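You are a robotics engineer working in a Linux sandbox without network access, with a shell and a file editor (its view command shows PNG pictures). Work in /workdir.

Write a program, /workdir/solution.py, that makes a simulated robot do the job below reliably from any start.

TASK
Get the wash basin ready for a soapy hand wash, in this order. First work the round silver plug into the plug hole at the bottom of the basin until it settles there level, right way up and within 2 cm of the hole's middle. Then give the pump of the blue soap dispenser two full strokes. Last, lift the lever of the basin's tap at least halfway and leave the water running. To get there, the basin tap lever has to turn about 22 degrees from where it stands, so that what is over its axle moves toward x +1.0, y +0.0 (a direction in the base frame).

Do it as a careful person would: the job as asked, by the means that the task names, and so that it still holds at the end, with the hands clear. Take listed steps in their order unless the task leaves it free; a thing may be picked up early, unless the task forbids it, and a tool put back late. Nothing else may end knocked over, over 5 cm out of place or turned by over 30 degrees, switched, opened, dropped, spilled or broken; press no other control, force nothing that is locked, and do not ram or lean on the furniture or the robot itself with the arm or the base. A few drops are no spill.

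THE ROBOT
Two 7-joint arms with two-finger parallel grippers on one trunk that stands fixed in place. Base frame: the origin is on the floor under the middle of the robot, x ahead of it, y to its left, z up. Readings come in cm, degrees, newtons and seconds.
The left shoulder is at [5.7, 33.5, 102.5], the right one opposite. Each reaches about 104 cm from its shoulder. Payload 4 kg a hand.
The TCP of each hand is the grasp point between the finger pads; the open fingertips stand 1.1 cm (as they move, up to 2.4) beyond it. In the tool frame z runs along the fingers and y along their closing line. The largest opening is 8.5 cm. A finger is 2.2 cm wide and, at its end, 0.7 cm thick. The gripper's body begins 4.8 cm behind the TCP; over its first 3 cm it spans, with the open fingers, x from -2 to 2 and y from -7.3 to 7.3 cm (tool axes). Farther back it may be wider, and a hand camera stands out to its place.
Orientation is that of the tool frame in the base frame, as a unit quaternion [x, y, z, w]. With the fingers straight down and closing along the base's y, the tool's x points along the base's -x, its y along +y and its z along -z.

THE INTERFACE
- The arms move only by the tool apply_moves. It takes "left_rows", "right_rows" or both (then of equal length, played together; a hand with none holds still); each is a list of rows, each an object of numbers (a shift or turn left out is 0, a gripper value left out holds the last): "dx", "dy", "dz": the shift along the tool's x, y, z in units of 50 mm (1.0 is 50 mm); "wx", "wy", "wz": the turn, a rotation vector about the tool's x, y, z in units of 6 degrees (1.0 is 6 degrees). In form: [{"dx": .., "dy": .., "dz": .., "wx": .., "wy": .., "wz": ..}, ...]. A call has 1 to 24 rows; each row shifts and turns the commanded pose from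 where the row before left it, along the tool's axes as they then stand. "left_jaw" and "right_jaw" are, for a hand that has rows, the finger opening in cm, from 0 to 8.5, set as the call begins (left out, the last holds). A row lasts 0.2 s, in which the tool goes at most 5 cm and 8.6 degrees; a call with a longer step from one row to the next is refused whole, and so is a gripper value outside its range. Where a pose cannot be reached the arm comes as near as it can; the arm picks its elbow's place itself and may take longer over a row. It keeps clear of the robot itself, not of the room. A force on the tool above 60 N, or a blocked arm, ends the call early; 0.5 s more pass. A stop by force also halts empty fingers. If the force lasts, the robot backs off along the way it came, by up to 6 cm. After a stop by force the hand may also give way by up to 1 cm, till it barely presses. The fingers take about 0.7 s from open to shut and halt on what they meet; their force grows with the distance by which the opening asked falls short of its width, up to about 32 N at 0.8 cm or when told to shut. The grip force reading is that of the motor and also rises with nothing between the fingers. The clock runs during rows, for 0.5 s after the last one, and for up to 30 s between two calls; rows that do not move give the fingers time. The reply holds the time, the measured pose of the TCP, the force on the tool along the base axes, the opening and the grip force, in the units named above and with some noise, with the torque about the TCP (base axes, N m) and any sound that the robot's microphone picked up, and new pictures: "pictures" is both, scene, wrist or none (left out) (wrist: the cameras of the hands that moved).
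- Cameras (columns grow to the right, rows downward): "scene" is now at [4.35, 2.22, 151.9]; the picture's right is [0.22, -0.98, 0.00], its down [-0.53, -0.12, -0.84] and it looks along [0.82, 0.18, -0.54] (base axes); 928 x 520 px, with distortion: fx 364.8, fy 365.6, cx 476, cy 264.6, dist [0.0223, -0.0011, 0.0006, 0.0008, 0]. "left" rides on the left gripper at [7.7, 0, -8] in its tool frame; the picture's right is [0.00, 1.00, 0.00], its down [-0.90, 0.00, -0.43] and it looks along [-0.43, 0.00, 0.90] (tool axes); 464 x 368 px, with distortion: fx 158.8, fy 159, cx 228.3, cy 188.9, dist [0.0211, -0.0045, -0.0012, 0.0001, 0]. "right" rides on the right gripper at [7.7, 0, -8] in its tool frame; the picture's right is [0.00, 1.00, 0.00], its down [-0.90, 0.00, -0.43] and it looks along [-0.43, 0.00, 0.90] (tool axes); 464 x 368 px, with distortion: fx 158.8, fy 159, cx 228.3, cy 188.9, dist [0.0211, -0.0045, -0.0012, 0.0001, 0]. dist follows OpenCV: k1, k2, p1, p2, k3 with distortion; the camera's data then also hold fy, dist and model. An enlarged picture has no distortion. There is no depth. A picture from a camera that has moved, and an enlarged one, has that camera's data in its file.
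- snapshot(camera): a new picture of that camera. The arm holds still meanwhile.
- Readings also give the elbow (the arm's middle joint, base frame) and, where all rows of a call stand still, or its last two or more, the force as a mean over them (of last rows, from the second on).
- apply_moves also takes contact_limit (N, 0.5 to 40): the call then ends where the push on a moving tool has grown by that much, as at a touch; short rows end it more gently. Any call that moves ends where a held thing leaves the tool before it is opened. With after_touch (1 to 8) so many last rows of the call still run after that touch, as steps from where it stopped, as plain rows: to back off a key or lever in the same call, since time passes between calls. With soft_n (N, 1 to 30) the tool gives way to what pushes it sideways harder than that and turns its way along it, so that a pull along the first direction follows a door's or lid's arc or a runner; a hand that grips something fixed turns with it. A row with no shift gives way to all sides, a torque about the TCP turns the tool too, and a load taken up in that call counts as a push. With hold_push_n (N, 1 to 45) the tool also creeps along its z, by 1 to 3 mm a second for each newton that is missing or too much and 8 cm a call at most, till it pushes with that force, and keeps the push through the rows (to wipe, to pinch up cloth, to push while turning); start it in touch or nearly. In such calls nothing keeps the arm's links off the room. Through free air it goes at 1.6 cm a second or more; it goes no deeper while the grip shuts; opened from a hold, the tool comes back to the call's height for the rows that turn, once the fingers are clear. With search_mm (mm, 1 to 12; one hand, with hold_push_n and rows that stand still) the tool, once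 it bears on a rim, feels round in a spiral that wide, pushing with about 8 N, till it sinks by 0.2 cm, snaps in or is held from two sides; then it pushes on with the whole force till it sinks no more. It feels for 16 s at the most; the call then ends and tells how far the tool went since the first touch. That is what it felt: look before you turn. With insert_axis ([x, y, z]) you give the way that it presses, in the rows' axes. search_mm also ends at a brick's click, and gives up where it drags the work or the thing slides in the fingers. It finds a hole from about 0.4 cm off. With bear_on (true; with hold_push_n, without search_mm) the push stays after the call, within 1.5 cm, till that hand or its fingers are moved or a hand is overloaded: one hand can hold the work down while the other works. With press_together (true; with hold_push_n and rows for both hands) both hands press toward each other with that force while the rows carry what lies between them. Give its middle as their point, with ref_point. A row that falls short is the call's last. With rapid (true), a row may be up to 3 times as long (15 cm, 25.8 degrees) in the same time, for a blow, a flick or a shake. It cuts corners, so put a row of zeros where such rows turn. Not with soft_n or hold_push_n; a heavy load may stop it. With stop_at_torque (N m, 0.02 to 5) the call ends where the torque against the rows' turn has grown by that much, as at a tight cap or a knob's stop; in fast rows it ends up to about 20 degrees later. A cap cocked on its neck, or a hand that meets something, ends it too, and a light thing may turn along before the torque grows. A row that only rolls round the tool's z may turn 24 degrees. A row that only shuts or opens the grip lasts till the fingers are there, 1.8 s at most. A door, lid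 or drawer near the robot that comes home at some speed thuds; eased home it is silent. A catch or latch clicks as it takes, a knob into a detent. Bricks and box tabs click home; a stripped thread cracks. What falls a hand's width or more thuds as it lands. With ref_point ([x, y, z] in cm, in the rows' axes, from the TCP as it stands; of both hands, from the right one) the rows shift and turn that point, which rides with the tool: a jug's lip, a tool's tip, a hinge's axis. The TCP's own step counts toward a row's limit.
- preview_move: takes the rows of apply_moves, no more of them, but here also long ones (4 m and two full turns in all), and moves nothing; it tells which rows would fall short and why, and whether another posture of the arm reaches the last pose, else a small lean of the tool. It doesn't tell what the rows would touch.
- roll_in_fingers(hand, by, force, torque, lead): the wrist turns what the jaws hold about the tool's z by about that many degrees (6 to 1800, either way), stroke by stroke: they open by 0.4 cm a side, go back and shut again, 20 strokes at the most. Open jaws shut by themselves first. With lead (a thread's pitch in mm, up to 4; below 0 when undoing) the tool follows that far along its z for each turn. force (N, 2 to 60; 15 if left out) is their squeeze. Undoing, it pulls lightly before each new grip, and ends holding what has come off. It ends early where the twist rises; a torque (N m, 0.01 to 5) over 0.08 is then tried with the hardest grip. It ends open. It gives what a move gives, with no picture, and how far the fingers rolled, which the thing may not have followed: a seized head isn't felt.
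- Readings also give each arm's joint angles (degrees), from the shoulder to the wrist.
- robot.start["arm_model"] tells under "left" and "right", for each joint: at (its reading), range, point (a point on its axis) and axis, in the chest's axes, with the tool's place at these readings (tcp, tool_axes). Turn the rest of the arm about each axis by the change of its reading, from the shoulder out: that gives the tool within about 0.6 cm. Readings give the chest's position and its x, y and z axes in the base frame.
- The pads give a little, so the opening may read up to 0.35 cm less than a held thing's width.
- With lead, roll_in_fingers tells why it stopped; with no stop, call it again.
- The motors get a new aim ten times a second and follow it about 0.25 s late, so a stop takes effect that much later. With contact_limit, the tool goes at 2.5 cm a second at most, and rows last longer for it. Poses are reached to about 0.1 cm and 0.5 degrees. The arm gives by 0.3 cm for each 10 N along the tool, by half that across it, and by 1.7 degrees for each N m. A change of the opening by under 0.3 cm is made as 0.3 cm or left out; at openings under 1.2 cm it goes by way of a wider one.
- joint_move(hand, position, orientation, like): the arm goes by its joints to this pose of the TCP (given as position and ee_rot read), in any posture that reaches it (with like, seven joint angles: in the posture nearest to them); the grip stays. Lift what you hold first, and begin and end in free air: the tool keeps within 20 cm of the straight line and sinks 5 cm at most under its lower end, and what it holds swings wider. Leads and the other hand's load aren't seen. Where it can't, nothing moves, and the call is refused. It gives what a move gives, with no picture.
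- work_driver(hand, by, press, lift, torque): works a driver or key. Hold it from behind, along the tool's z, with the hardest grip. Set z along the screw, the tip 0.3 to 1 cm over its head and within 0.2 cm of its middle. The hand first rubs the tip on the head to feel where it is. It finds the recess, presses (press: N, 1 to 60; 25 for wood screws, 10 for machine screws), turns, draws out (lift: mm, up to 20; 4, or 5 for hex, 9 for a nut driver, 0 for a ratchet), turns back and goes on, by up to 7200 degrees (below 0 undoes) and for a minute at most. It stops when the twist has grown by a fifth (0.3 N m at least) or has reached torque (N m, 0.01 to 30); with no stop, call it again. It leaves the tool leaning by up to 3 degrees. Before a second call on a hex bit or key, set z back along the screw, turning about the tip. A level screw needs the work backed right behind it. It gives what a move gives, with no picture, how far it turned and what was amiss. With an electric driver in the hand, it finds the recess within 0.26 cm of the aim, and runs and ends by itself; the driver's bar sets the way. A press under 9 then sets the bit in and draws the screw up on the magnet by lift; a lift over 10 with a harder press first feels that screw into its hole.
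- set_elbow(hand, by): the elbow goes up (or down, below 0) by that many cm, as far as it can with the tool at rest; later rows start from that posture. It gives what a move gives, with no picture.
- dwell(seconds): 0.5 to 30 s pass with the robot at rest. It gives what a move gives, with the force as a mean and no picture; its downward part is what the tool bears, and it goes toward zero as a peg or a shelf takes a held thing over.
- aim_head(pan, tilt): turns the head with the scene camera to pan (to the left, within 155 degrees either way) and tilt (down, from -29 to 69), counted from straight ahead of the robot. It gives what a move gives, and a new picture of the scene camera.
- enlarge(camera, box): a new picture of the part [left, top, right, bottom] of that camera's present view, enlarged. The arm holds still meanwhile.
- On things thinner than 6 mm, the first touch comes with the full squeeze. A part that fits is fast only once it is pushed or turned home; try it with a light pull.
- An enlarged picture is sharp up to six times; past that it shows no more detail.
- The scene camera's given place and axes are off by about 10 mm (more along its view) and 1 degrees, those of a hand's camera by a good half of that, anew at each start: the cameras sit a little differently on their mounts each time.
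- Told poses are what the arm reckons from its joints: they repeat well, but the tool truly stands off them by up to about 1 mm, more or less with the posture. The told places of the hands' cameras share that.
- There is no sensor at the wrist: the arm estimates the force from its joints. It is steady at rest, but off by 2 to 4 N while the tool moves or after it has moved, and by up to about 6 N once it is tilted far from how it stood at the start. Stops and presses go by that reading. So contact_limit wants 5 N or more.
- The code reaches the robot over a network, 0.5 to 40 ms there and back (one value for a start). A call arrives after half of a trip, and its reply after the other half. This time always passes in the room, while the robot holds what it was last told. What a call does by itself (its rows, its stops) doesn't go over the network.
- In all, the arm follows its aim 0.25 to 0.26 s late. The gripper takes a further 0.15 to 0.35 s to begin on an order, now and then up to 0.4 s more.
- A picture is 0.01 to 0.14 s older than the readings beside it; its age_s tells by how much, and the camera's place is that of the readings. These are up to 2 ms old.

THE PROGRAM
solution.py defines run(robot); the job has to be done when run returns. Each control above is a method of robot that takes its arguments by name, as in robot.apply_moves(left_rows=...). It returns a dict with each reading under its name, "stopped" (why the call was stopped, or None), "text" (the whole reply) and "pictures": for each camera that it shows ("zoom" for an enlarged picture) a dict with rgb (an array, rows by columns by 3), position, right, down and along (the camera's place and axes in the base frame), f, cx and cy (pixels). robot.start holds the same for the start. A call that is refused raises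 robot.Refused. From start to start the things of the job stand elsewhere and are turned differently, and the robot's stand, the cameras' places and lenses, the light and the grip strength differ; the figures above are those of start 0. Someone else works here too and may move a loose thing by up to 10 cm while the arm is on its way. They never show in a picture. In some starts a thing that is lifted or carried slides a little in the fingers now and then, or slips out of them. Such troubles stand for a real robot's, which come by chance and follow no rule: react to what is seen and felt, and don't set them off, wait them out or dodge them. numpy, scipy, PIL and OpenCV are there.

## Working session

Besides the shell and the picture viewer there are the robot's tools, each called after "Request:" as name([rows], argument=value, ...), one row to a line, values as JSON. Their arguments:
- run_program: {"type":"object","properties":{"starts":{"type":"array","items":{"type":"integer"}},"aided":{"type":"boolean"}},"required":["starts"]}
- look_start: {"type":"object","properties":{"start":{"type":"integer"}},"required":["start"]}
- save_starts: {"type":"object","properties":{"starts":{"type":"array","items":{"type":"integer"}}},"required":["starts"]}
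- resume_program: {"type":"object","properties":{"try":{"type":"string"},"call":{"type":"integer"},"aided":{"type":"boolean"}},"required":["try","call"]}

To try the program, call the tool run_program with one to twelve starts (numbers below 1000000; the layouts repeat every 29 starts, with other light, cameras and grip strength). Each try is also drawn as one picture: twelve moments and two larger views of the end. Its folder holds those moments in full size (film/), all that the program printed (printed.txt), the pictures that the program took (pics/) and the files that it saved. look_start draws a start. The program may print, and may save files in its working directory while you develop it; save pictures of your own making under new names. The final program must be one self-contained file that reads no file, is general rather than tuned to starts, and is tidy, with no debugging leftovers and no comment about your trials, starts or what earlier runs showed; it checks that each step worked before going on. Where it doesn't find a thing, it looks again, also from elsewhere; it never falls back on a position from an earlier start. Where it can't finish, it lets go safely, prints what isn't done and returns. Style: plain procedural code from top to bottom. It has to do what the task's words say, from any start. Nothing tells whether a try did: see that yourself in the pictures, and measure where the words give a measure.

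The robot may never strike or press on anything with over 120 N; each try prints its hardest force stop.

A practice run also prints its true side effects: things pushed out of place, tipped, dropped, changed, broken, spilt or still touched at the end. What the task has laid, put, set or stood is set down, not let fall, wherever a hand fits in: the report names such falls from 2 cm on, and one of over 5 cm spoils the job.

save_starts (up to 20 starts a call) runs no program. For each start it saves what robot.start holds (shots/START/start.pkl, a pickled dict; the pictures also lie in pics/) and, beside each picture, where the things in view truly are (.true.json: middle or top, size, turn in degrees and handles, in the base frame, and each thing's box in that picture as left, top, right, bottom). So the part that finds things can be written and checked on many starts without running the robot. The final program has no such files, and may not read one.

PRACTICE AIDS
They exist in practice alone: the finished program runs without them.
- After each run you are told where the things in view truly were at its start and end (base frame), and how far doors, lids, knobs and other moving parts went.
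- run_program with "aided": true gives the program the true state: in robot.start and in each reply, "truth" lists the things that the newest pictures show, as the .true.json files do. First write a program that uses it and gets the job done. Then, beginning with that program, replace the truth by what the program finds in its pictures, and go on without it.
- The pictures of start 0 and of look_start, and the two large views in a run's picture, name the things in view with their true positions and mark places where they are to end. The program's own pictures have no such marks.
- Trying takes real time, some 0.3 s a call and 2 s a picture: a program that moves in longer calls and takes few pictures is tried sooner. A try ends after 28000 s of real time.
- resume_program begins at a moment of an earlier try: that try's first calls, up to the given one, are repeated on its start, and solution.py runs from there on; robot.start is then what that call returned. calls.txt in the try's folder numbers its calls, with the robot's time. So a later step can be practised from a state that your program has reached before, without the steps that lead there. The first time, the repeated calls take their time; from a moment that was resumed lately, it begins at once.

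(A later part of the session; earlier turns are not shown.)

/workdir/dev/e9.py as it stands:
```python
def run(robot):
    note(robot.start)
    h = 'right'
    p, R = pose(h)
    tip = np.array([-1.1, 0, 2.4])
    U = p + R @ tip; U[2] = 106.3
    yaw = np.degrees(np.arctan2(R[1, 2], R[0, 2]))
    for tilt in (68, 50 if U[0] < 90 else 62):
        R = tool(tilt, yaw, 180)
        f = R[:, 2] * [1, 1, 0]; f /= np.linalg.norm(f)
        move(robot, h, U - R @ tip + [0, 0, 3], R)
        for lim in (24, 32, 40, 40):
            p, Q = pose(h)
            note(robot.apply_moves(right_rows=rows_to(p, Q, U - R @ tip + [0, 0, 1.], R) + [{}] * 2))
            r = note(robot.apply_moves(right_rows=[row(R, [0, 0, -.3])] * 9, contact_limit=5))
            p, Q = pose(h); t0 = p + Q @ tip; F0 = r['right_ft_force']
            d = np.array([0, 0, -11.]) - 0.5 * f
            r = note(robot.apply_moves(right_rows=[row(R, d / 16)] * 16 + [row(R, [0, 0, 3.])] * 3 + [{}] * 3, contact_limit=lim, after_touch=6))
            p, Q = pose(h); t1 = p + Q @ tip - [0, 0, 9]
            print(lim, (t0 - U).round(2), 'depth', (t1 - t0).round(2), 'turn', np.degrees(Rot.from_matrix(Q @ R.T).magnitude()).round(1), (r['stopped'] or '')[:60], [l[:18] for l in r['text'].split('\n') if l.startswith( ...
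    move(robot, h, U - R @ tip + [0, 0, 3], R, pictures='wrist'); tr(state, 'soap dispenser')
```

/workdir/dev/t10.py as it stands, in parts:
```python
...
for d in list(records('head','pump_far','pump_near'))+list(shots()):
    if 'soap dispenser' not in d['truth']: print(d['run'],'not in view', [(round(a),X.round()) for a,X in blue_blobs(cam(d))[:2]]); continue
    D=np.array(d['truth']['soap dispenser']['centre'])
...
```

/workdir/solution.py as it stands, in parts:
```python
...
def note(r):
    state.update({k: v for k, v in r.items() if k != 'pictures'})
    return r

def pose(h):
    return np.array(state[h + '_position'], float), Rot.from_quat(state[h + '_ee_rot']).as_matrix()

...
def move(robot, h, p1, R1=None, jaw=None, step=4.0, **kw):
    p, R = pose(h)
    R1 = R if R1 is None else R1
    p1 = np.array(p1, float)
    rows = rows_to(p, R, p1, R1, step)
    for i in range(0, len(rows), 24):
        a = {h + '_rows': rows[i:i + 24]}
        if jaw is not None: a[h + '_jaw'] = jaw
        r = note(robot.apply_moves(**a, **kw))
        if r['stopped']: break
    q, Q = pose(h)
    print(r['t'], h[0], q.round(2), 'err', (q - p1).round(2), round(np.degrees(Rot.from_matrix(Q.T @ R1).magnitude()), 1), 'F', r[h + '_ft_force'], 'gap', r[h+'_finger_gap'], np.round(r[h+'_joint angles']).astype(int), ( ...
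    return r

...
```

```bash
cd /workdir && cat > dev/main.py <<'E'
"""Gets a wash basin ready: seats the plug, pumps the soap twice and opens the tap.

Lengths are in cm and angles in degrees, in the base frame. Things are found by laying a
picture onto the level at which they stand and matching their outlines there.
"""
import cv2
import numpy as np
from scipy.ndimage import map_coordinates
from scipy.spatial.transform import Rotation

UP = np.array([0.0, 0.0, 1.0])

# The washstand's build: heights over the floor, and offsets from the plug hole.
COUNTER = 88.0
HOLE_RING = 75.0
BASIN_HALF_AXES = (23.7, 28.0)
BASIN_MIDDLE = np.array([-1.7, 0.0, 13.7])
TAP_AXLE = np.array([16.2, -1.0, 19.9])
MIRROR_LEDGE = 25.0
COUNTER_HALF_WIDTH = 49.0

# The plug, the pump and the lever.
CAP_RADIUS = 2.65
CAP_OVER_FOOT = 1.85
HOLE_DEPTH = 0.5
SEATED_TOP = 76.6
PUMP_TOP = 106.3
PUMP_TRAVEL = 1.4
LEVER_GRIP = np.array([-5.7, 0.0, 1.5])

# The hand: points in the tool frame. PAD_EDGES outline one pad of the open fingers.
SHOULDER = {'left': np.array([6.0, 33.0, 102.5]), 'right': np.array([6.0, -33.0, 102.5])}
WRIST = np.array([0.0, 0.0, -32.0])
CAMERA = np.array([7.7, 0.0, -8.0])
SHUT_TIP = np.array([-1.1, 0.0, 2.4])
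GRIPPING_TIP = np.array([-1.1, 0.0, 1.95])
PAD_EDGES = [((0.87, 4.5, 1.13), (0.87, 4.98, 1.13)), ((0.57, 4.25, 1.13), (-0.2, 4.25, 1.13)),
             ((-1.05, 4.25, 0.0), (-1.05, 4.25, -2.3)), ((0.87, 5.08, 1.03), (0.87, 5.08, 0.58)),
             ((-1.05, 4.35, -2.6), (-1.05, 4.55, -2.6))]

readings = {}
mounts = {}


# ---------------------------------------------------------------- pictures

def camera_axes(pic):
    return np.array([pic['right'], pic['down'], pic['along']], float)


def project(pic, points):
    """The pixels at which a picture shows points of the base frame."""
    q = (np.asarray(points, float) - pic['position']) @ camera_axes(pic).T
    depth = np.maximum(q[..., 2], 1e-3)
    x, y = q[..., 0] / depth, q[..., 1] / depth
    k1, k2, p1, p2, k3 = pic.get('dist', np.zeros(5))
    r2 = np.minimum(x * x + y * y, 5)
    gain = 1 + r2 * (k1 + r2 * (k2 + r2 * k3))
    u = x * gain + 2 * p1 * x * y + p2 * (r2 + 2 * x * x)
    v = y * gain + 2 * p2 * x * y + p1 * (r2 + 2 * y * y)
    pixels = np.stack([pic['f'] * u + pic['cx'], pic.get('fy', pic['f']) * v + pic['cy']], -1)
    return np.clip(pixels, -1e4, 1e4)


def on_level(pic, pixel, height):
    """Where the ray through a pixel meets a level."""
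    lens = np.array([[pic['f'], 0, pic['cx']], [0, pic.get('fy', pic['f']), pic['cy']], [0, 0, 1]])
    distortion = np.asarray(pic.get('dist', np.zeros(5)), float)
    x, y = cv2.undistortPoints(np.array([[pixel]], float), lens, distortion).ravel()
    ray = np.array([x, y, 1]) @ camera_axes(pic)
    return pic['position'] + ray * (height - pic['position'][2]) / min(ray[2], -1e-3)


def remount(pic, mount):
    """A picture with its camera shifted and turned along the camera's own axes."""
    axes = camera_axes(pic)
    right, down, along = Rotation.from_rotvec(mount[3:], degrees=True).as_matrix() @ axes
    return dict(pic, position=pic['position'] + mount[:3] @ axes, right=right, down=down, along=along)


def level_grid(centre, reach, step):
    nx, ny = (np.broadcast_to(reach, 2) / step).astype(int)
    return centre + step * np.stack(np.mgrid[-nx:nx + 1, -ny:ny + 1, :1], -1)[:, :, 0]


def top_view(pic, grid):
    """Brightness, warmth and greenness of what a picture shows at the points of a grid."""
    r, g, b = np.moveaxis(np.log(cv2.GaussianBlur(np.float32(pic['rgb']), (0, 0), 0.8) + 12), -1, 0)
    tones = np.dstack([(r + g + b) / 3, 2 * (r - b), 2 * (g - (r + b) / 2)])
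    pixels = np.float32(project(pic, grid))
    return cv2.remap(tones, pixels[..., 0], pixels[..., 1], cv2.INTER_LINEAR, borderValue=(np.nan,) * 3)


def edges(view, faint):
    """Edges as complex numbers: twice the direction of the normal, and a strength of up to 1."""
    dx, dy = (np.nan_to_num(d) for d in np.gradient(view, axis=(0, 1)))
    slope = dx + 1j * dy
    return (slope ** 2).sum(-1) / ((np.abs(slope) ** 2).sum(-1) + faint ** 2)


def ellipse(a, b=None, count=120):
    """Points and normals of an outline, as complex numbers x + iy."""
    b = a if b is None else b
    t = np.arange(count) * 2 * np.pi / count
    return a * np.cos(t) + 1j * b * np.sin(t), b * np.cos(t) + 1j * a * np.sin(t)


def mean_along(field, points, step, weights=1.0):
    """For each place of a grid, the weighted mean of a field at the points set round that place."""
    half = int(np.abs(points).max() / step) + 2
    kernel = np.zeros((2 * half + 1, 2 * half + 1), complex)
    x, y = points.real / step + half, points.imag / step + half
    for i in (x.astype(int), x.astype(int) + 1):
        for j in (y.astype(int), y.astype(int) + 1):
            np.add.at(kernel, (i, j), weights * (1 - abs(x - i)) * (1 - abs(y - j)) / len(points))
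    field = np.nan_to_num(field)
    return sum(cv2.filter2D(np.float32(part(field)), -1, np.float32(part(kernel)), borderType=cv2.BORDER_CONSTANT)
               for part in (np.real, np.imag))


def match(field, outline, step):
    """For each place of a grid, how well edges run along an outline set there (1 at best)."""
    points, normals = outline
    return mean_along(field, points, step, (normals / np.abs(normals)) ** 2)


def best_place(grid, score, centre, reach):
    score = np.where((np.abs(grid - centre)[..., :2] <= reach).all(-1), score, -1)
    index = np.unravel_index(score.argmax(), score.shape)
    return grid[index], float(score[index])


# ---------------------------------------------------------------- finding things

def find_basin(pic):
    """The plug hole's rough place, from the white oval in the warm-coloured counter."""
    step, (a, b) = 0.5, BASIN_HALF_AXES
    centre, reach = np.array([80, 0, HOLE_RING + BASIN_MIDDLE[2]]), np.array([35, 80])
    grid = level_grid(centre, reach + 30, step)
    view = top_view(pic, grid)
    outside, *inside = (mean_along(view[..., 1], ellipse(a + d, b + d, 360)[0], step) for d in (1.5, -1.5, -8, -16))
    score = match(edges(view, 0.03), ellipse(a, b, 360), step) + outside - np.mean(inside, 0)
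    middle, score = best_place(grid, score, centre, reach)
    print(' basin', middle, round(score, 2))
    return middle - BASIN_MIDDLE if score > 0.6 else None


def find_hole(pic, near, reach):
    """The middle of the plug hole's ring."""
    step = 0.05
    grid = level_grid(near, reach + 3, step)
    field = edges(top_view(pic, grid), 0.02)
    score = match(field, ellipse(2.89), step) + 0.5 * match(field, ellipse(2.18), step)
    hole, score = best_place(grid, score, near, reach)
    print(' hole', hole.round(2), round(score, 2))
    return hole if score > 0.65 else None


def in_basin(hole, points, margin=0.0):
    offset = (points - hole - BASIN_MIDDLE)[..., :2] / np.add(BASIN_HALF_AXES, margin)
    return (offset ** 2).sum(-1) < 1


def on_counter(hole, points):
    x, y = points[..., 0] - hole[0], points[..., 1] - hole[1]
    return (x > -25) & (x < MIRROR_LEDGE + 3) & (abs(y) < COUNTER_HALF_WIDTH + 3) & ~in_basin(hole, points, -1)


def match_plug(pic, foot, reach, step, hole=None):
    """The best place for the foot of an upright plug, and its score; with hole, on the counter only.

    The cap shows a round rim, and its low cone shines in rays that cross every smaller circle.
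    """
    cap = foot + CAP_OVER_FOOT * UP
    grid = level_grid(cap, np.add(reach, 3), step)
    field = edges(top_view(pic, grid), 0.015)
    rays = -np.mean([match(field, ellipse(r), step) for r in (0.9, 1.4, 1.9)], 0)
    score = match(field, ellipse(CAP_RADIUS), step) + 0.5 * rays
    cap, score = best_place(grid, score if hole is None else score * on_counter(hole, grid), cap, reach)
    return cap - CAP_OVER_FOOT * UP, score


def find_dispenser(pic, hole):
    """The pump's rough place, over the largest patch of blue liquid on the counter."""
    r, g, b = np.moveaxis(cv2.GaussianBlur(np.float32(pic['rgb']), (0, 0), 0.8) + 6, -1, 0)
    _, _, stats, middles = cv2.connectedComponentsWithStats(np.uint8((b > 1.65 * r) & (b > 1.12 * g) & (b > 45)))
    pump, largest = None, 6.0
    for pixels, middle in zip(stats[1:, cv2.CC_STAT_AREA], middles[1:]):
        liquid = on_level(pic, middle, COUNTER + 6)
        area = pixels * ((liquid - pic['position']) @ pic['along'] / pic['f']) ** 2
        if area > largest and on_counter(hole, liquid - [2, 0, 0]):
            pump, largest = np.r_[liquid[:2], PUMP_TOP], area
    print(' dispenser', pump, round(largest))
    return pump


def find_pump(pic, near, reach):
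    """The middle of the pump's round white head, which stands over the bottle's collar."""
    step = 0.05
    grid = level_grid(near, reach + 2, step)
    view = top_view(pic, grid)
    head = match(edges(view, 0.015), ellipse(1.18), step)
    middle, rim, outside = (mean_along(view[..., 0] - 0.7 * view[..., 1], ellipse(r)[0], step) for r in (0.4, 0.9, 1.6))
    points, normals = ellipse(1.42)
    front = (points / complex(*(pic['position'] - near)[:2])).real > 0
    collar = match(edges(top_view(pic, grid - 4.4 * UP), 0.03), (points[front], normals[front]), step)
    score = head + np.minimum((middle + rim) / 2 - outside, 0.5) + 0.6 * collar
    pump, score = best_place(grid, score, near, reach)
    print(' pump', pump.round(2), round(score, 2))
    return pump if score > 1.15 else None


def find_shut_lever(pic, near):
    """The tap's axle, from the outline of the lever and its cap when they lie flat."""
    step, reach, over_axle = 0.08, 2.0, 1.8 * UP
    grid = level_grid(near + over_axle, reach + 8, step)
    field = edges(top_view(pic, grid), 0.03)
    length = np.linspace(-6.6, -3.3, 30)
    sides = match(field, (np.r_[length + 1j, length - 1j], np.full(60, 1j)), step)
    end = match(field, (-6.75 + 1j * np.linspace(-0.8, 0.8, 16), np.ones(16)), step)
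    points, normals = ellipse(1.7)
    cap = match(field, (points - 0.6, normals), step)
    place, score = best_place(grid, sides + 0.5 * end + 0.5 * cap, near, reach)
    print(' lever', place.round(2), round(score, 2))
    return place - over_axle if score > 1.1 else None


def fit_mount(pic, tcp, axes):
    """How a hand camera truly sits, from the outline of the open black fingers before a pale ground."""
    grey = cv2.resize(cv2.GaussianBlur(np.float32(pic['rgb']).mean(-1), (0, 0), 0.7), None, fx=3, fy=3)
    light, dark = np.percentile(grey, (60, 8))
    finger = np.uint8(grey < dark + 0.6 * (light - dark))
    distance = (cv2.distanceTransform(1 - finger, cv2.DIST_L2, 5) - cv2.distanceTransform(finger, cv2.DIST_L2, 5)) / 3
    pad = np.concatenate([np.linspace(a, b, 8) for a, b in PAD_EDGES])
    pads = tcp + np.concatenate([pad, pad * [1, -1, 1]]) @ axes.T

    def misses(mount, points=pads):
        return map_coordinates(distance, (project(remount(pic, mount), points) * 3 + 1).T[::-1], order=1, mode='nearest').T

    shifts = np.mgrid[-1.6:1.65:0.1, -1.6:1.65:0.1, -1.6:1.65:0.2].reshape(3, -1).T
    rough = misses(np.zeros(6), pads - (shifts @ camera_axes(pic))[:, None])
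    mount = np.r_[shifts[np.minimum(abs(rough), 5).sum(1).argmin()], 0, 0, 0]
    for _ in range(12):
        miss = misses(mount)
        slopes = np.array([misses(mount + d) - misses(mount - d) for d in 0.02 * np.eye(6)]) / 0.04
        weighted = slopes / (1 + miss ** 2)
        mount -= np.linalg.solve(weighted @ slopes.T + 12 * np.eye(6), weighted @ miss + 12 * mount)
    print(' mount', mount.round(2), np.abs(misses(mount)).mean().round(2))
    return mount if np.abs(misses(mount)).mean() < 1.2 else None


# ---------------------------------------------------------------- moving and looking

def tool(tilt, heading=0.0):
    """Tool axes with the fingers leaning forward from straight down, and the camera on top."""
    return Rotation.from_euler('ZY', [heading, -tilt], degrees=True).as_matrix() @ np.diag([1.0, -1.0, -1.0])


def bearing(hand, point):
    """The heading from a hand's shoulder to a point, and the level unit vector of that heading."""
    x, y, _ = point - SHOULDER[hand]
    return np.degrees(np.arctan2(y, x)), np.array([x, y, 0]) / np.hypot(x, y)


def keep(reply):
    readings.update(reply)
    return reply


def pose(hand):
    return np.array(readings[hand + '_position'], float), Rotation.from_quat(readings[hand + '_ee_rot']).as_matrix()


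def tip(hand):
    tcp, axes = pose(hand)
    return tcp + axes @ SHUT_TIP


def gap(hand):
    return readings[hand + '_finger_gap']


def row(axes, shift, turn=(0, 0, 0)):
    """A row for a shift in the base frame and a turn about the tool's axes."""
    values = [*(axes.T @ shift / 5), *(np.divide(turn, 6))]
    return dict(zip(('dx', 'dy', 'dz', 'wx', 'wy', 'wz'), map(float, values)))


def play(robot, hand, rows, jaw=None, **options):
    """Plays rows on one hand; False if they were stopped."""
    if jaw is not None:
        options[hand + '_jaw'] = jaw
    stopped = keep(robot.apply_moves(**{hand + '_rows': rows}, **options))['stopped']
    if stopped and 'contact_limit' not in options: print(' STOP', stopped[:90], pose(hand)[0])
    return not stopped


def move(robot, hand, target, target_axes=None, jaw=None, step=4.0, **options):
    """Goes straight to a pose and comes to rest there; False if it was stopped on the way."""
    tcp, axes = pose(hand)
    turn = np.zeros(3) if target_axes is None else Rotation.from_matrix(axes.T @ target_axes).as_rotvec(degrees=True)
    count = int(max(np.linalg.norm(target - tcp) / step, np.linalg.norm(turn) / 7)) + 1
    rows = [row(axes @ Rotation.from_rotvec(turn * i / count, degrees=True).as_matrix(), (target - tcp) / count, turn / count)
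            for i in range(count)] + [{}] * 2
    return all(play(robot, hand, rows[i:i + 24], jaw, **options) for i in range(0, len(rows), 24))


def shift(robot, hand, by, **options):
    return move(robot, hand, pose(hand)[0] + by, **options)


def set_jaw(robot, hand, opening):
    play(robot, hand, [{}] * 5, opening)


def rest_place(hand):
    return np.array([38, 38 if hand == 'left' else -38, 115.0])


def park(robot, hand):
    """Draws a hand up and back to where it is clear of the washstand and of the head's view."""
    tcp = pose(hand)[0]
    if tcp[0] > 50:
        move(robot, hand, np.array([tcp[0] - 9, tcp[1], max(tcp[2] + 2, 104)]))
    move(robot, hand, rest_place(hand), tool(35))


def look(robot, camera):
    pic = robot.snapshot(camera=camera)['pictures'][camera]
    return remount(pic, mounts.get(camera, np.zeros(6)))


def look_closely(robot, camera, pic, point, radius):
    """An enlarged picture round a point of a camera's present view, or that view if the point is out of it."""
    size = np.array(pic['rgb'].shape[1::-1])
    half = pic['f'] * radius / max((point - pic['position']) @ pic['along'], 1)
    low, high = (np.clip(project(pic, point) + d, 0, size).astype(int) for d in (-half, half))
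    if (high - low).min() < 16:
        return pic
    zoom = robot.enlarge(camera=camera, box=[*map(int, low), *map(int, high)])['pictures']['zoom']
    return remount(zoom, mounts.get(camera, np.zeros(6)))


def hover_over_basin(robot, hand, hole, height, aside=0.0):
    heading, ahead = bearing(hand, hole)
    return move(robot, hand, hole - height / 2 * ahead + [0, aside, height], tool(42, heading), jaw=8.5)


def calibrate(robot, hand, hole):
    """Holds the open fingers before the white basin to learn how their camera sits; returns the view there."""
    hover_over_basin(robot, hand, hole, 28)
    for height, aside in ((16, 0), (18, 4), (20, -4)):
        hover_over_basin(robot, hand, hole, height, aside)
        mounts.pop(hand, None)
        pic = look(robot, hand)
        mount = fit_mount(look_closely(robot, hand, pic, pose(hand)[0], 6.5), *pose(hand))
        if mount is not None:
            mounts[hand] = mount
            return remount(pic, mount)
    return None


# ---------------------------------------------------------------- the survey

def survey(robot):
    """Clears the head's view and returns a picture of the washstand with the hole's place in it."""
    for hand in ('right', 'left'):
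        keep(robot.joint_move(hand=hand, position=rest_place(hand).tolist(), like=[0, -10, 0, 105, 0, 50, 0],
                              orientation=Rotation.from_matrix(tool(35)).as_quat().tolist()))
    for pan, tilt in ((0, 38), (-30, 42), (30, 42)):
        pic = keep(robot.aim_head(pan=pan, tilt=tilt))['pictures']['scene']
        hole = find_basin(pic)
        if hole is not None:
            return pic, hole
    return None, None


def spot_plug(robot, pic, hole):
    """The plug's foot as the head sees it, looking at one side of the counter after the other."""
    for side in (1, -1):
        middle = np.array([hole[0] + 5, hole[1] + 34 * side, COUNTER])
        foot, score = match_plug(look_closely(robot, 'scene', pic, middle, 22), middle, (28, 22), 0.15, hole)
        print(' spot', foot.round(1), round(score, 2))
        if score > 0.6:
            return foot
    return None


def measure_hole(robot, hand, rough):
    pic = calibrate(robot, hand, rough)
    if pic is None:
        return None
    for height, aside in ((16, 0), (22, 4), (26, -4)):
        hole = find_hole(pic, rough, 9)
        if hole is not None:
            return hole
        hover_over_basin(robot, hand, rough, height, aside)
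        pic = look(robot, hand)
    return None


# ---------------------------------------------------------------- the plug

def grip_pose(hand, hole, foot):
    """Tilt, heading and TCP for gripping the cap, with the wrist in reach and the camera clear of the mirror's ledge."""
    heading = bearing(hand, foot)[0] if foot[2] < COUNTER - 2 else 0.0
    for tilt in range(42, 59):
        axes = tool(tilt, heading)
        slope = np.tan(np.radians(tilt))
        lowest = foot + tool(90, heading)[:, 2] * 0.65 * (slope - 1 / slope) + 0.3 * UP
        tcp = lowest - axes @ GRIPPING_TIP
        in_reach = np.linalg.norm(tcp + axes @ WRIST + 3 * UP - SHOULDER[hand]) < 71
        if in_reach and (tcp + axes @ CAMERA)[0] < hole[0] + MIRROR_LEDGE - 3.2:
            break
    return tilt, heading, tcp


def holds_plug(hand):
    return 4.8 < gap(hand) < 5.8


def pick_plug(robot, hand, hole, foot):
    """Closes in on the plug, looking after every step, and lifts it.

    Returns the tool's tilt and the plug's foot in the tool frame, or None if it isn't there.
    """
    counter = hole if foot[2] > COUNTER - 2 else None
    stands = [(-8, 0, 11), (-2, 0, 4), (0, 0, 0)]
    stage, blind = 0, 0
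    for _ in range(14):
        tilt, heading, tcp = grip_pose(hand, hole, foot)
        axes = tool(tilt, heading)
        opening = 6.5 if counter is not None and in_basin(hole, foot, 5) else 7.0
        if stage < 2:
            move(robot, hand, tcp + stands[stage] + np.multiply((-4, -3, 4), blind), axes, jaw=opening)
        else:
            move(robot, hand, tcp + 2.2 * UP, axes)
            move(robot, hand, tcp, axes, step=0.4, contact_limit=6)
        seen, score = match_plug(look(robot, hand), foot, (15, 12, 2)[stage], 0.08, counter)
        print(' plug', stage, tilt, seen.round(2), round(score, 2), (pose(hand)[0] - tcp).round(2))
        still = score > 0.55 and np.linalg.norm(seen - foot) < (20, 1.5, 0.6)[stage]
        if stage == 2:
            if still and pose(hand)[0][2] < tcp[2] + 1.0:
                set_jaw(robot, hand, 0)
                if holds_plug(hand):
                    held = axes.T @ (seen - pose(hand)[0]) * [1, 0, 1]
                    shift(robot, hand, 3.3 * UP - [0.5, 0, 0], step=2)
                    return tilt, held
                set_jaw(robot, hand, opening)
            shift(robot, hand, 4 * UP - [1, 0, 0])
        if score > 0.55:
            foot, stage, blind = seen, stage + 1 if still and stage < 2 else 1, 0
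        elif blind == 2:
            return None
        else:
            stage, blind = 0, blind + (stage == 0)
    return None


def lower_plug(robot, hand, hole, tilt, held):
    """Carries the held plug low into the basin, stands it in the hole and lets go."""
    heading, ahead = bearing(hand, hole)
    axes = tool(min(tilt, 46), heading)
    seat = hole - HOLE_DEPTH * UP
    side = np.sign(pose(hand)[0][1] - hole[1])
    way = [hole + [-5, 14 * side, 18.8], hole - 5 * ahead + [0, 3 * side, 8.5]] if pose(hand)[0][2] > COUNTER else []
    for place in way + [seat - axes @ held + 2.5 * UP]:
        if not move(robot, hand, place, axes) or not holds_plug(hand):
            return
    pic = look(robot, hand)
    expected = pose(hand)[0] + axes @ held
    foot, score = max((match_plug(pic, expected + dz * UP, 2, 0.05) for dz in np.arange(-0.9, 1, 0.15)), key=lambda m: m[1])
    print(' held', (foot - expected).round(2), round(score, 2), gap(hand))
    foot = foot if score > 0.4 else expected
    shift(robot, hand, (seat - foot) * [1, 1, 0] - UP)
    shift(robot, hand, -3 * UP, step=0.3, contact_limit=6)
    print(' down', (pose(hand)[0] + axes @ held - seat).round(2))


def see_plug_in_basin(robot, hand, hole):
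    """Lets go, draws back and looks for the plug at the bottom of the basin."""
    heading, ahead = bearing(hand, hole)
    set_jaw(robot, hand, 7)
    shift(robot, hand, 3 * UP - 2 * ahead, step=2)
    move(robot, hand, hole - 5 * ahead + 7 * UP, tool(42, heading))
    pic = look(robot, hand)
    foot, score = max((match_plug(pic, hole + dz * UP, 8, 0.08) for dz in (-HOLE_DEPTH, 0)), key=lambda m: m[1])
    print(' in basin', (foot - hole).round(2), round(score, 2))
    return foot if score > 0.55 else None


def press_plug(robot, hand, hole, foot):
    """Presses on the middle of the cap with shut fingers; True once the cap is down at its seated height."""
    axes = tool(42, bearing(hand, hole)[0])
    above = np.r_[foot[:2], SEATED_TOP + 2] - axes @ SHUT_TIP
    move(robot, hand, above + UP, axes, jaw=0)
    for force in (14, 24, 34):
        move(robot, hand, above, axes)
        shift(robot, hand, -6 * UP, step=0.3, contact_limit=force)
        print(' press', force, tip(hand).round(2))
        if abs(tip(hand)[2] - SEATED_TOP) < 0.2:
            break
    seated = abs(tip(hand)[2] - SEATED_TOP) < 0.25
    move(robot, hand, above + UP, axes)
    return seated


def seat_plug(robot, hand, hole, foot):
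    for _ in range(5):
        grip = None if foot is None else pick_plug(robot, hand, hole, foot)
        if grip is None:
            return False
        lower_plug(robot, hand, hole, *grip)
        foot = see_plug_in_basin(robot, hand, hole)
        if foot is not None and np.linalg.norm((foot - hole)[:2]) < 1.2:
            seated = press_plug(robot, hand, hole, foot)
            foot = see_plug_in_basin(robot, hand, hole)
            if seated and foot is not None and np.linalg.norm((foot - hole)[:2]) < 1.2:
                hover_over_basin(robot, hand, hole, 28)
                return True
    return False


# ---------------------------------------------------------------- the soap

def aim_at_pump(robot, hand, hole, pump):
    """Brings the fingertips over the pump's head, looking after every step; returns its place."""
    stands = [(14, 3.5), (4, 2.5), (0, 1.5)]
    stage, blind = 0, 0
    for _ in range(12):
        heading, ahead = bearing(hand, pump)
        axes = tool(68, heading)
        back, height = stands[stage]
        move(robot, hand, pump - axes @ SHUT_TIP - (back + 5 * blind) * ahead + (height + 2 * blind) * UP, axes,
             jaw=4.5 if stage else 8.5)
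        pic = look(robot, hand)
        near = find_dispenser(pic, hole) if stage == 0 else pump
        seen = None if near is None else find_pump(look_closely(robot, hand, pic, near - 2 * UP, 6), near, 2.5)
        if seen is None:
            if blind == 2:
                return None
            stage, blind = 0, blind + (stage == 0)
        elif stage == 2 and np.linalg.norm(seen - pump) < 1:
            return seen
        else:
            pump, stage, blind = seen, min(stage + 1, 2), 0
    return None


def stroke_pump(robot, hand, pump):
    """Feels for the pump's top, presses until the force shows its end and lets it rise; returns the way it went."""
    heading, ahead = bearing(hand, pump)
    axes = tool(68, heading)
    set_jaw(robot, hand, 0)
    move(robot, hand, pump - axes @ SHUT_TIP + UP, axes)
    touched = not shift(robot, hand, -2.2 * UP, step=0.3, contact_limit=5)
    top = tip(hand)
    print(' touch', touched, (top - pump).round(2))
    if not touched or abs(top[2] - PUMP_TOP) > 0.6:
        shift(robot, hand, 3 * UP)
        return 0.0
    # The arm yields by several cm under this load, so the rows reach far beyond the pump's travel.
    rise = 9.0
    rows = [row(axes, (-11 * UP - 0.5 * ahead) / 16)] * 16 + [row(axes, rise / 3 * UP)] * 3 + [{}] * 3
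    play(robot, hand, rows, contact_limit=40, after_touch=6)
    depth = top[2] + rise - tip(hand)[2]
    print(' stroke', round(depth, 2), [l[:18] for l in readings['text'].split('\n') if l.startswith('a touch')], readings['stopped'])
    move(robot, hand, pump - axes @ SHUT_TIP + 2.5 * UP, axes)
    return depth


def pump_soap(robot, hand, hole, pump):
    strokes = 0
    for _ in range(5):
        pump = aim_at_pump(robot, hand, hole, pump)
        if pump is None:
            break
        strokes += stroke_pump(robot, hand, pump) > 0.95 * PUMP_TRAVEL
        if strokes == 2:
            shift(robot, hand, -14 * bearing(hand, pump)[1] + UP)
            break
    return strokes == 2


# ---------------------------------------------------------------- the tap

def lift_lever(robot, hand, axle):
    """Pinches the lever's end and swings it up about the axle; returns the angle that the grip went through."""
    axes = tool(70)
    grip = axle + LEVER_GRIP - 1.2 * axes[:, 2] + 0.3 * UP
    move(robot, hand, grip + [-2, 0, 2], axes, jaw=4.5)
    move(robot, hand, grip, axes, step=0.5, contact_limit=6)
    set_jaw(robot, hand, 0)
    start, angle = pose(hand)[0] - axle, 0.0
    print(' pinch', gap(hand), (pose(hand)[0] - grip).round(2))
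    for aim in (8, 16, 22, 26, 28, 28, 28):
        if not 1.6 < gap(hand) < 2.6 or angle > 23:
            break
        swing = Rotation.from_euler('y', aim, degrees=True).as_matrix()
        move(robot, hand, axle + swing @ start, tool(70 - aim / 2))
        now = pose(hand)[0] - axle
        angle = np.degrees(np.arctan2(now[2], -now[0]) - np.arctan2(start[2], -start[0]))
        print(' swing', aim, round(angle, 1), readings[hand + '_ft_force'])
    held = 1.6 < gap(hand) < 2.6
    set_jaw(robot, hand, 4.5)
    shift(robot, hand, -5 * pose(hand)[1][:, 2])
    return angle if held else 0.0


def open_tap(robot, hand, hole):
    axle, lifted = hole + TAP_AXLE, False
    for attempt in range(5):
        move(robot, hand, axle + LEVER_GRIP + [-10 - attempt, 0, 4 + attempt], tool(70), jaw=8.5)
        shut = find_shut_lever(look(robot, hand), axle)
        if shut is not None:
            axle = shut
            lifted = lift_lever(robot, hand, axle) > 18
        elif lifted:
            return True
    return False


# ---------------------------------------------------------------- the job

def do_job(robot):
    """Takes the steps in their order; returns how many of them are done."""
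    scene, rough = survey(robot)
    if rough is None:
        return 0
    foot = spot_plug(robot, scene, rough)
    pump = find_dispenser(scene, rough)
    hand = 'left' if rough[1] + foot[1] > 0 else 'right'
    hole = measure_hole(robot, hand, rough)
    if hole is None:
        return 0
    hover_over_basin(robot, hand, hole, 24)
    if not seat_plug(robot, hand, hole, foot + hole - rough):
        return 0

    pump = pump + hole - rough
    if hand != 'right':
        park(robot, hand)
        hand = 'right'
        if calibrate(robot, hand, hole) is None:
            return 1
    move(robot, hand, hole + [-10, -8, 32])
    if not pump_soap(robot, hand, hole, pump):
        return 1

    if hole[1] > 3 and 'left' in mounts:
        park(robot, hand)
        hand = 'left'
    return 3 if open_tap(robot, hand, hole) else 2


def run(robot):
    readings.clear()
    mounts.clear()
    keep(robot.start)
    done = do_job(robot)
    for hand in ('left', 'right'):
        if pose(hand)[0][0] > 50:
            park(robot, hand)
    steps = ['seating the plug', 'two strokes of the soap pump', 'opening the tap']
    print('Not done: ' + ', '.join(steps[done:]) if done < len(steps) else 'The basin is ready.')
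E
cp dev/main.py solution.py; python - <<'E'
import sys; sys.path.insert(0,'/workdir/dev')
import main, lib, numpy as np
print(np.abs(main.tool(42,20)-lib.tool(42,20,180)).max())
E
```

```text
1.1102230246251565e-16
```

Request:
run_program(starts=[30,31])

```text
start 30: the program ran to its end; ended at 251 s after 158 calls; force stops 0; side effects: none; picture: runs/018_start30/film.png
truly, at the start (base frame, cm): basin plug middle [80.5, 39.8, 89.0], turned 56.0 degrees; soap dispenser pump middle [97.2, -22.7, 105.7], slid to -0.0 (shut 0.0, open 1.4); basin tap lever middle [91.6, -5.5, 95.7], turned to -0.0 degrees (shut 0.0, open 28.0)
truly, at the end (base frame, cm): basin plug middle [77.8, -4.8, 75.5], turned 27.0 degrees; soap dispenser pump middle [97.2, -22.7, 105.7], slid to -0.0 (shut 0.0, open 1.4); basin tap lever middle [91.6, -5.5, 95.7], turned to -0.0 degrees (shut 0.0, open 28.0)
truly, parts that move: soap dispenser pump slides from 0 (shut) to 14 (open) mm: -0 at the start, -0 to -0 on the way, -0 at the end; basin tap lever turns from 0 (shut) to 28 (open) degrees: -0 at the start, -0 to -0 on the way, -0 at the end; vanity first door turns from 0 (shut) to 88 (open) degrees: 0 at the start, 0 to 0 on the way, 0 at the end; vanity second door turns from 0 (shut) to 88 (open) degrees: 0 at the start, 0 to 0 on the way, 0 at the end; vanity centre door turns from 0 (shut) to 88 (open) degrees: 0 at the start, 0 to 0 on the way, 0 at the end; vanity fourth door turns from 0 (shut) to 88 (open) degrees: 0 at the start, 0 to 0 on the way, 0 at the end
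 basin [77.  -2.5 88.7] 0.97
 spot [83.7 42.4 88. ] 0.83
 dispenser [ 96.46262342 -21.71271654 106.3       ] 47
 mount [-0.48  0.1  -0.23 -0.21  0.09  0.1 ] 0.32
 hole [77.15 -4.5  75.  ] 0.89
 plug 0 42 [80.31 39.65 88.  ] 0.97 [-8.03  0.06 11.06]
 plug 1 42 [80.47 39.57 88.  ] 0.89 [-2.03  0.02  4.01]
 plug 2 42 [80.55 39.89 88.  ] 0.73 [ 0.    0.01 -0.08]
 held [ 0.05 -0.05 -0.9 ] 0.86 5.28
 down [ 0.07 -0.04 -0.03]
 in basin [-0.16  0.   -0.5 ] 1.03
 press 14 [77.09 -4.48 76.17]
 press 24 [77.21 -4.71 76.15]
 press 34 [77.2  -4.52 76.11]
 in basin [ 0.48 -0.08 -0.5 ] 1.0
 plug 0 42 [77.55 -4.74 74.5 ] 0.96 [-8.02  0.   10.94]
 plug 1 42 [77.39 -4.9  74.5 ] 0.94 [-1.96  0.08  4.  ]
 plug 2 42 [77.47 -4.74 74.5 ] 0.83 [ 0.04 -0.06  0.01]
 held [ 0.35 -0.15 -0.9 ] 0.82 5.28
 down [-0.23  0.15 -0.04]
 in basin [-0.32  0.16  0.  ] 1.05
 press 14 [76.86 -4.39 76.14]
 press 24 [77.16 -4.49 76.12]
 press 34 [76.87 -4.42 76.07]
 in basin [ 0.48 -0.16 -0.5 ] 1.0
 plug 0 42 [77.55 -4.74 74.5 ] 0.96 [-7.95  0.03 11.05]
 plug 1 42 [77.55 -4.74 74.5 ] 0.93 [-1.98 -0.    3.87]
 plug 2 42 [77.47 -4.74 74.5 ] 0.81 [-0.08 -0.02  0.09]
 held [ 0.35 -0.15 -0.9 ] 0.83 5.28
 down [-0.31  0.1   0.02]
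 in basin [-0.08  0.24 -0.5 ] 1.04
 press 14 [77.12 -4.28 76.17]
 press 24 [77.34 -4.46 76.13]
 press 34 [76.99 -4.21 76.06]
 in basin [ 0.48 -0.16 -0.5 ] 1.0
 plug 0 42 [77.47 -4.82 74.5 ] 0.96 [-8.000e+00  1.000e-02  1.101e+01]
 plug 1 42 [77.39 -4.98 74.5 ] 0.93 [-1.98 -0.05  3.96]
 plug 2 42 [77.47 -4.74 74.5 ] 0.83 [0.07 0.01 0.05]
 held [ 0.3 -0.2 -0.9] 0.84 5.28
 down [-0.24  0.15 -0.02]
 in basin [-0.24 -0.08 -0.5 ] 1.04
 press 14 [76.94 -4.59 76.18]
 press 24 [77.24 -4.76 76.19]
 press 34 [76.98 -4.62 76.1 ]
 in basin [ 0.48 -0.08 -0.5 ] 0.99
 plug 0 42 [77.55 -4.74 74.5 ] 0.96 [-7.92  0.05 11.  ]
 plug 1 42 [77.63 -4.9  74.5 ] 0.93 [-2.08  0.04  3.95]
 plug 2 42 [77.47 -4.74 74.5 ] 0.89 [ 0.05 -0.03  0.01]
 held [ 0.35 -0.15 -0.75] 0.81 5.28
 down [-0.3   0.07  0.  ]
 in basin [-0.4   0.08  0.  ] 1.06
 press 14 [76.81 -4.43 76.17]
 press 24 [76.96 -4.59 76.1 ]
 press 34 [76.94 -4.48 76.08]
 in basin [ 0.48 -0.16 -0.5 ] 1.0
Not done: seating the plug, two strokes of the soap pump, opening the tap

start 31: the program ran to its end; ended at 249 s after 158 calls; force stops 0; side effects: none; picture: runs/018_start31/film.png
truly, at the start (base frame, cm): basin plug middle [98.2, 34.9, 89.0], turned -43.0 degrees; soap dispenser pump middle [98.9, -30.4, 105.7], slid to -0.0 (shut 0.0, open 1.4); basin tap lever middle [91.6, -10.5, 95.7], turned to -0.0 degrees (shut 0.0, open 28.0)
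truly, at the end (base frame, cm): basin plug middle [77.9, -9.6, 75.5], turned -72.0 degrees; soap dispenser pump middle [98.9, -30.4, 105.7], slid to -0.0 (shut 0.0, open 1.4); basin tap lever middle [91.6, -10.5, 95.7], turned to -0.0 degrees (shut 0.0, open 28.0)
truly, parts that move: soap dispenser pump slides from 0 (shut) to 14 (open) mm: -0 at the start, -0 to -0 on the way, -0 at the end; basin tap lever turns from 0 (shut) to 28 (open) degrees: -0 at the start, -0 to -0 on the way, -0 at the end; vanity second door turns from 0 (shut) to 88 (open) degrees: 0 at the start, 0 to 0 on the way, 0 at the end; vanity centre door turns from 0 (shut) to 88 (open) degrees: 0 at the start, 0 to 0 on the way, 0 at the end; vanity fourth door turns from 0 (shut) to 88 (open) degrees: 0 at the start, 0 to 0 on the way, 0 at the end
 basin [ 77.  -10.5  88.7] 0.96
 spot [99.3 35.4 88. ] 0.84
 dispenser [100.44310331 -31.61597556 106.3       ] 48
 mount [ 0.49  0.37 -1.07  0.25 -0.18  0.07] 0.63
 hole [77.2 -9.4 75. ] 0.82
 plug 0 43 [97.88 34.93 88.  ] 0.77 [-7.77 -0.06 11.06]
 plug 1 43 [98.04 34.77 88.  ] 0.86 [-1.99 -0.02  3.94]
 plug 2 44 [98.36 34.93 88.  ] 0.71 [ 0.01  0.03 -0.03]
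 held [-0.2   0.15 -0.45] 0.73 5.32
 down [ 0.32 -0.18 -0.05]
 in basin [-0.08  0.   -0.5 ] 0.97
 press 14 [77.46 -9.5  76.21]
 press 24 [77.79 -9.65 76.17]
 press 34 [78.08 -9.9  76.12]
 in basin [-0.32  0.16  0.  ] 0.96
 plug 0 42 [76.96 -9.16 75.  ] 0.87 [-8.01 -0.04 10.93]
 plug 1 42 [76.96 -9.48 75.  ] 1.0 [-1.99  0.05  3.95]
 plug 2 42 [77.12 -9.56 75.  ] 0.86 [-0.02 -0.02 -0.01]
 held [ 0.   -0.15 -0.9 ] 0.69 5.19
 down [0.05 0.07 0.51]
 in basin [-0.32  0.16  0.  ] 0.99
 press 14 [76.98 -9.24 76.17]
 press 24 [77.23 -9.49 76.17]
 press 34 [77.35 -9.45 76.16]
 in basin [ 0.24 -0.08  0.  ] 0.93
 plug 0 42 [77.36 -9.56 75.  ] 0.9 [-7.98  0.02 10.97]
 plug 1 42 [77.6  -9.64 75.  ] 0.88 [-2.    0.03  3.92]
 plug 2 42 [77.44 -9.72 75.  ] 0.86 [-0.01 -0.01  0.04]
 held [ 0.15 -0.2  -0.9 ] 0.67 5.28
 down [-0.07  0.18  0.49]
 in basin [-0.4   0.24  0.  ] 0.97
 press 14 [76.93 -9.16 76.15]
 press 24 [77.14 -9.39 76.13]
 press 34 [77.14 -9.36 76.14]
 in basin [ 0.4  0.  -0.5] 0.96
 plug 0 42 [77.52 -9.48 74.5 ] 0.92 [-7.97 -0.03 10.98]
 plug 1 42 [77.6  -9.48 74.5 ] 0.88 [-2.04 -0.01  3.93]
 plug 2 42 [77.52 -9.64 74.5 ] 0.87 [0.02 0.   0.02]
 held [ 0.3  -0.1  -0.75] 0.76 5.37
 down [-0.26  0.05 -0.01]
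 in basin [-0.48  0.16  0.  ] 1.01
 press 14 [76.77 -9.38 76.18]
 press 24 [77.   -9.39 76.16]
 press 34 [77.15 -9.42 76.16]
 in basin [ 0.24 -0.08  0.  ] 0.95
 plug 0 42 [77.28 -9.56 75.  ] 0.9 [-7.930e+00 -1.000e-02  1.106e+01]
 plug 1 42 [77.28 -9.72 75.  ] 0.88 [-2.03  0.02  3.93]
 plug 2 42 [77.36 -9.72 75.  ] 0.82 [-0.   -0.01 -0.01]
 held [ 0.15 -0.25 -0.75] 0.76 5.19
 down [-0.12  0.2   0.51]
 in basin [-0.32  0.16  0.  ] 0.97
 press 14 [76.96 -9.28 76.16]
 press 24 [77.24 -9.4  76.16]
 press 34 [76.95 -9.32 76.12]
 in basin [ 0.4  0.  -0.5] 0.96
Not done: seating the plug, two strokes of the soap pump, opening the tap
```

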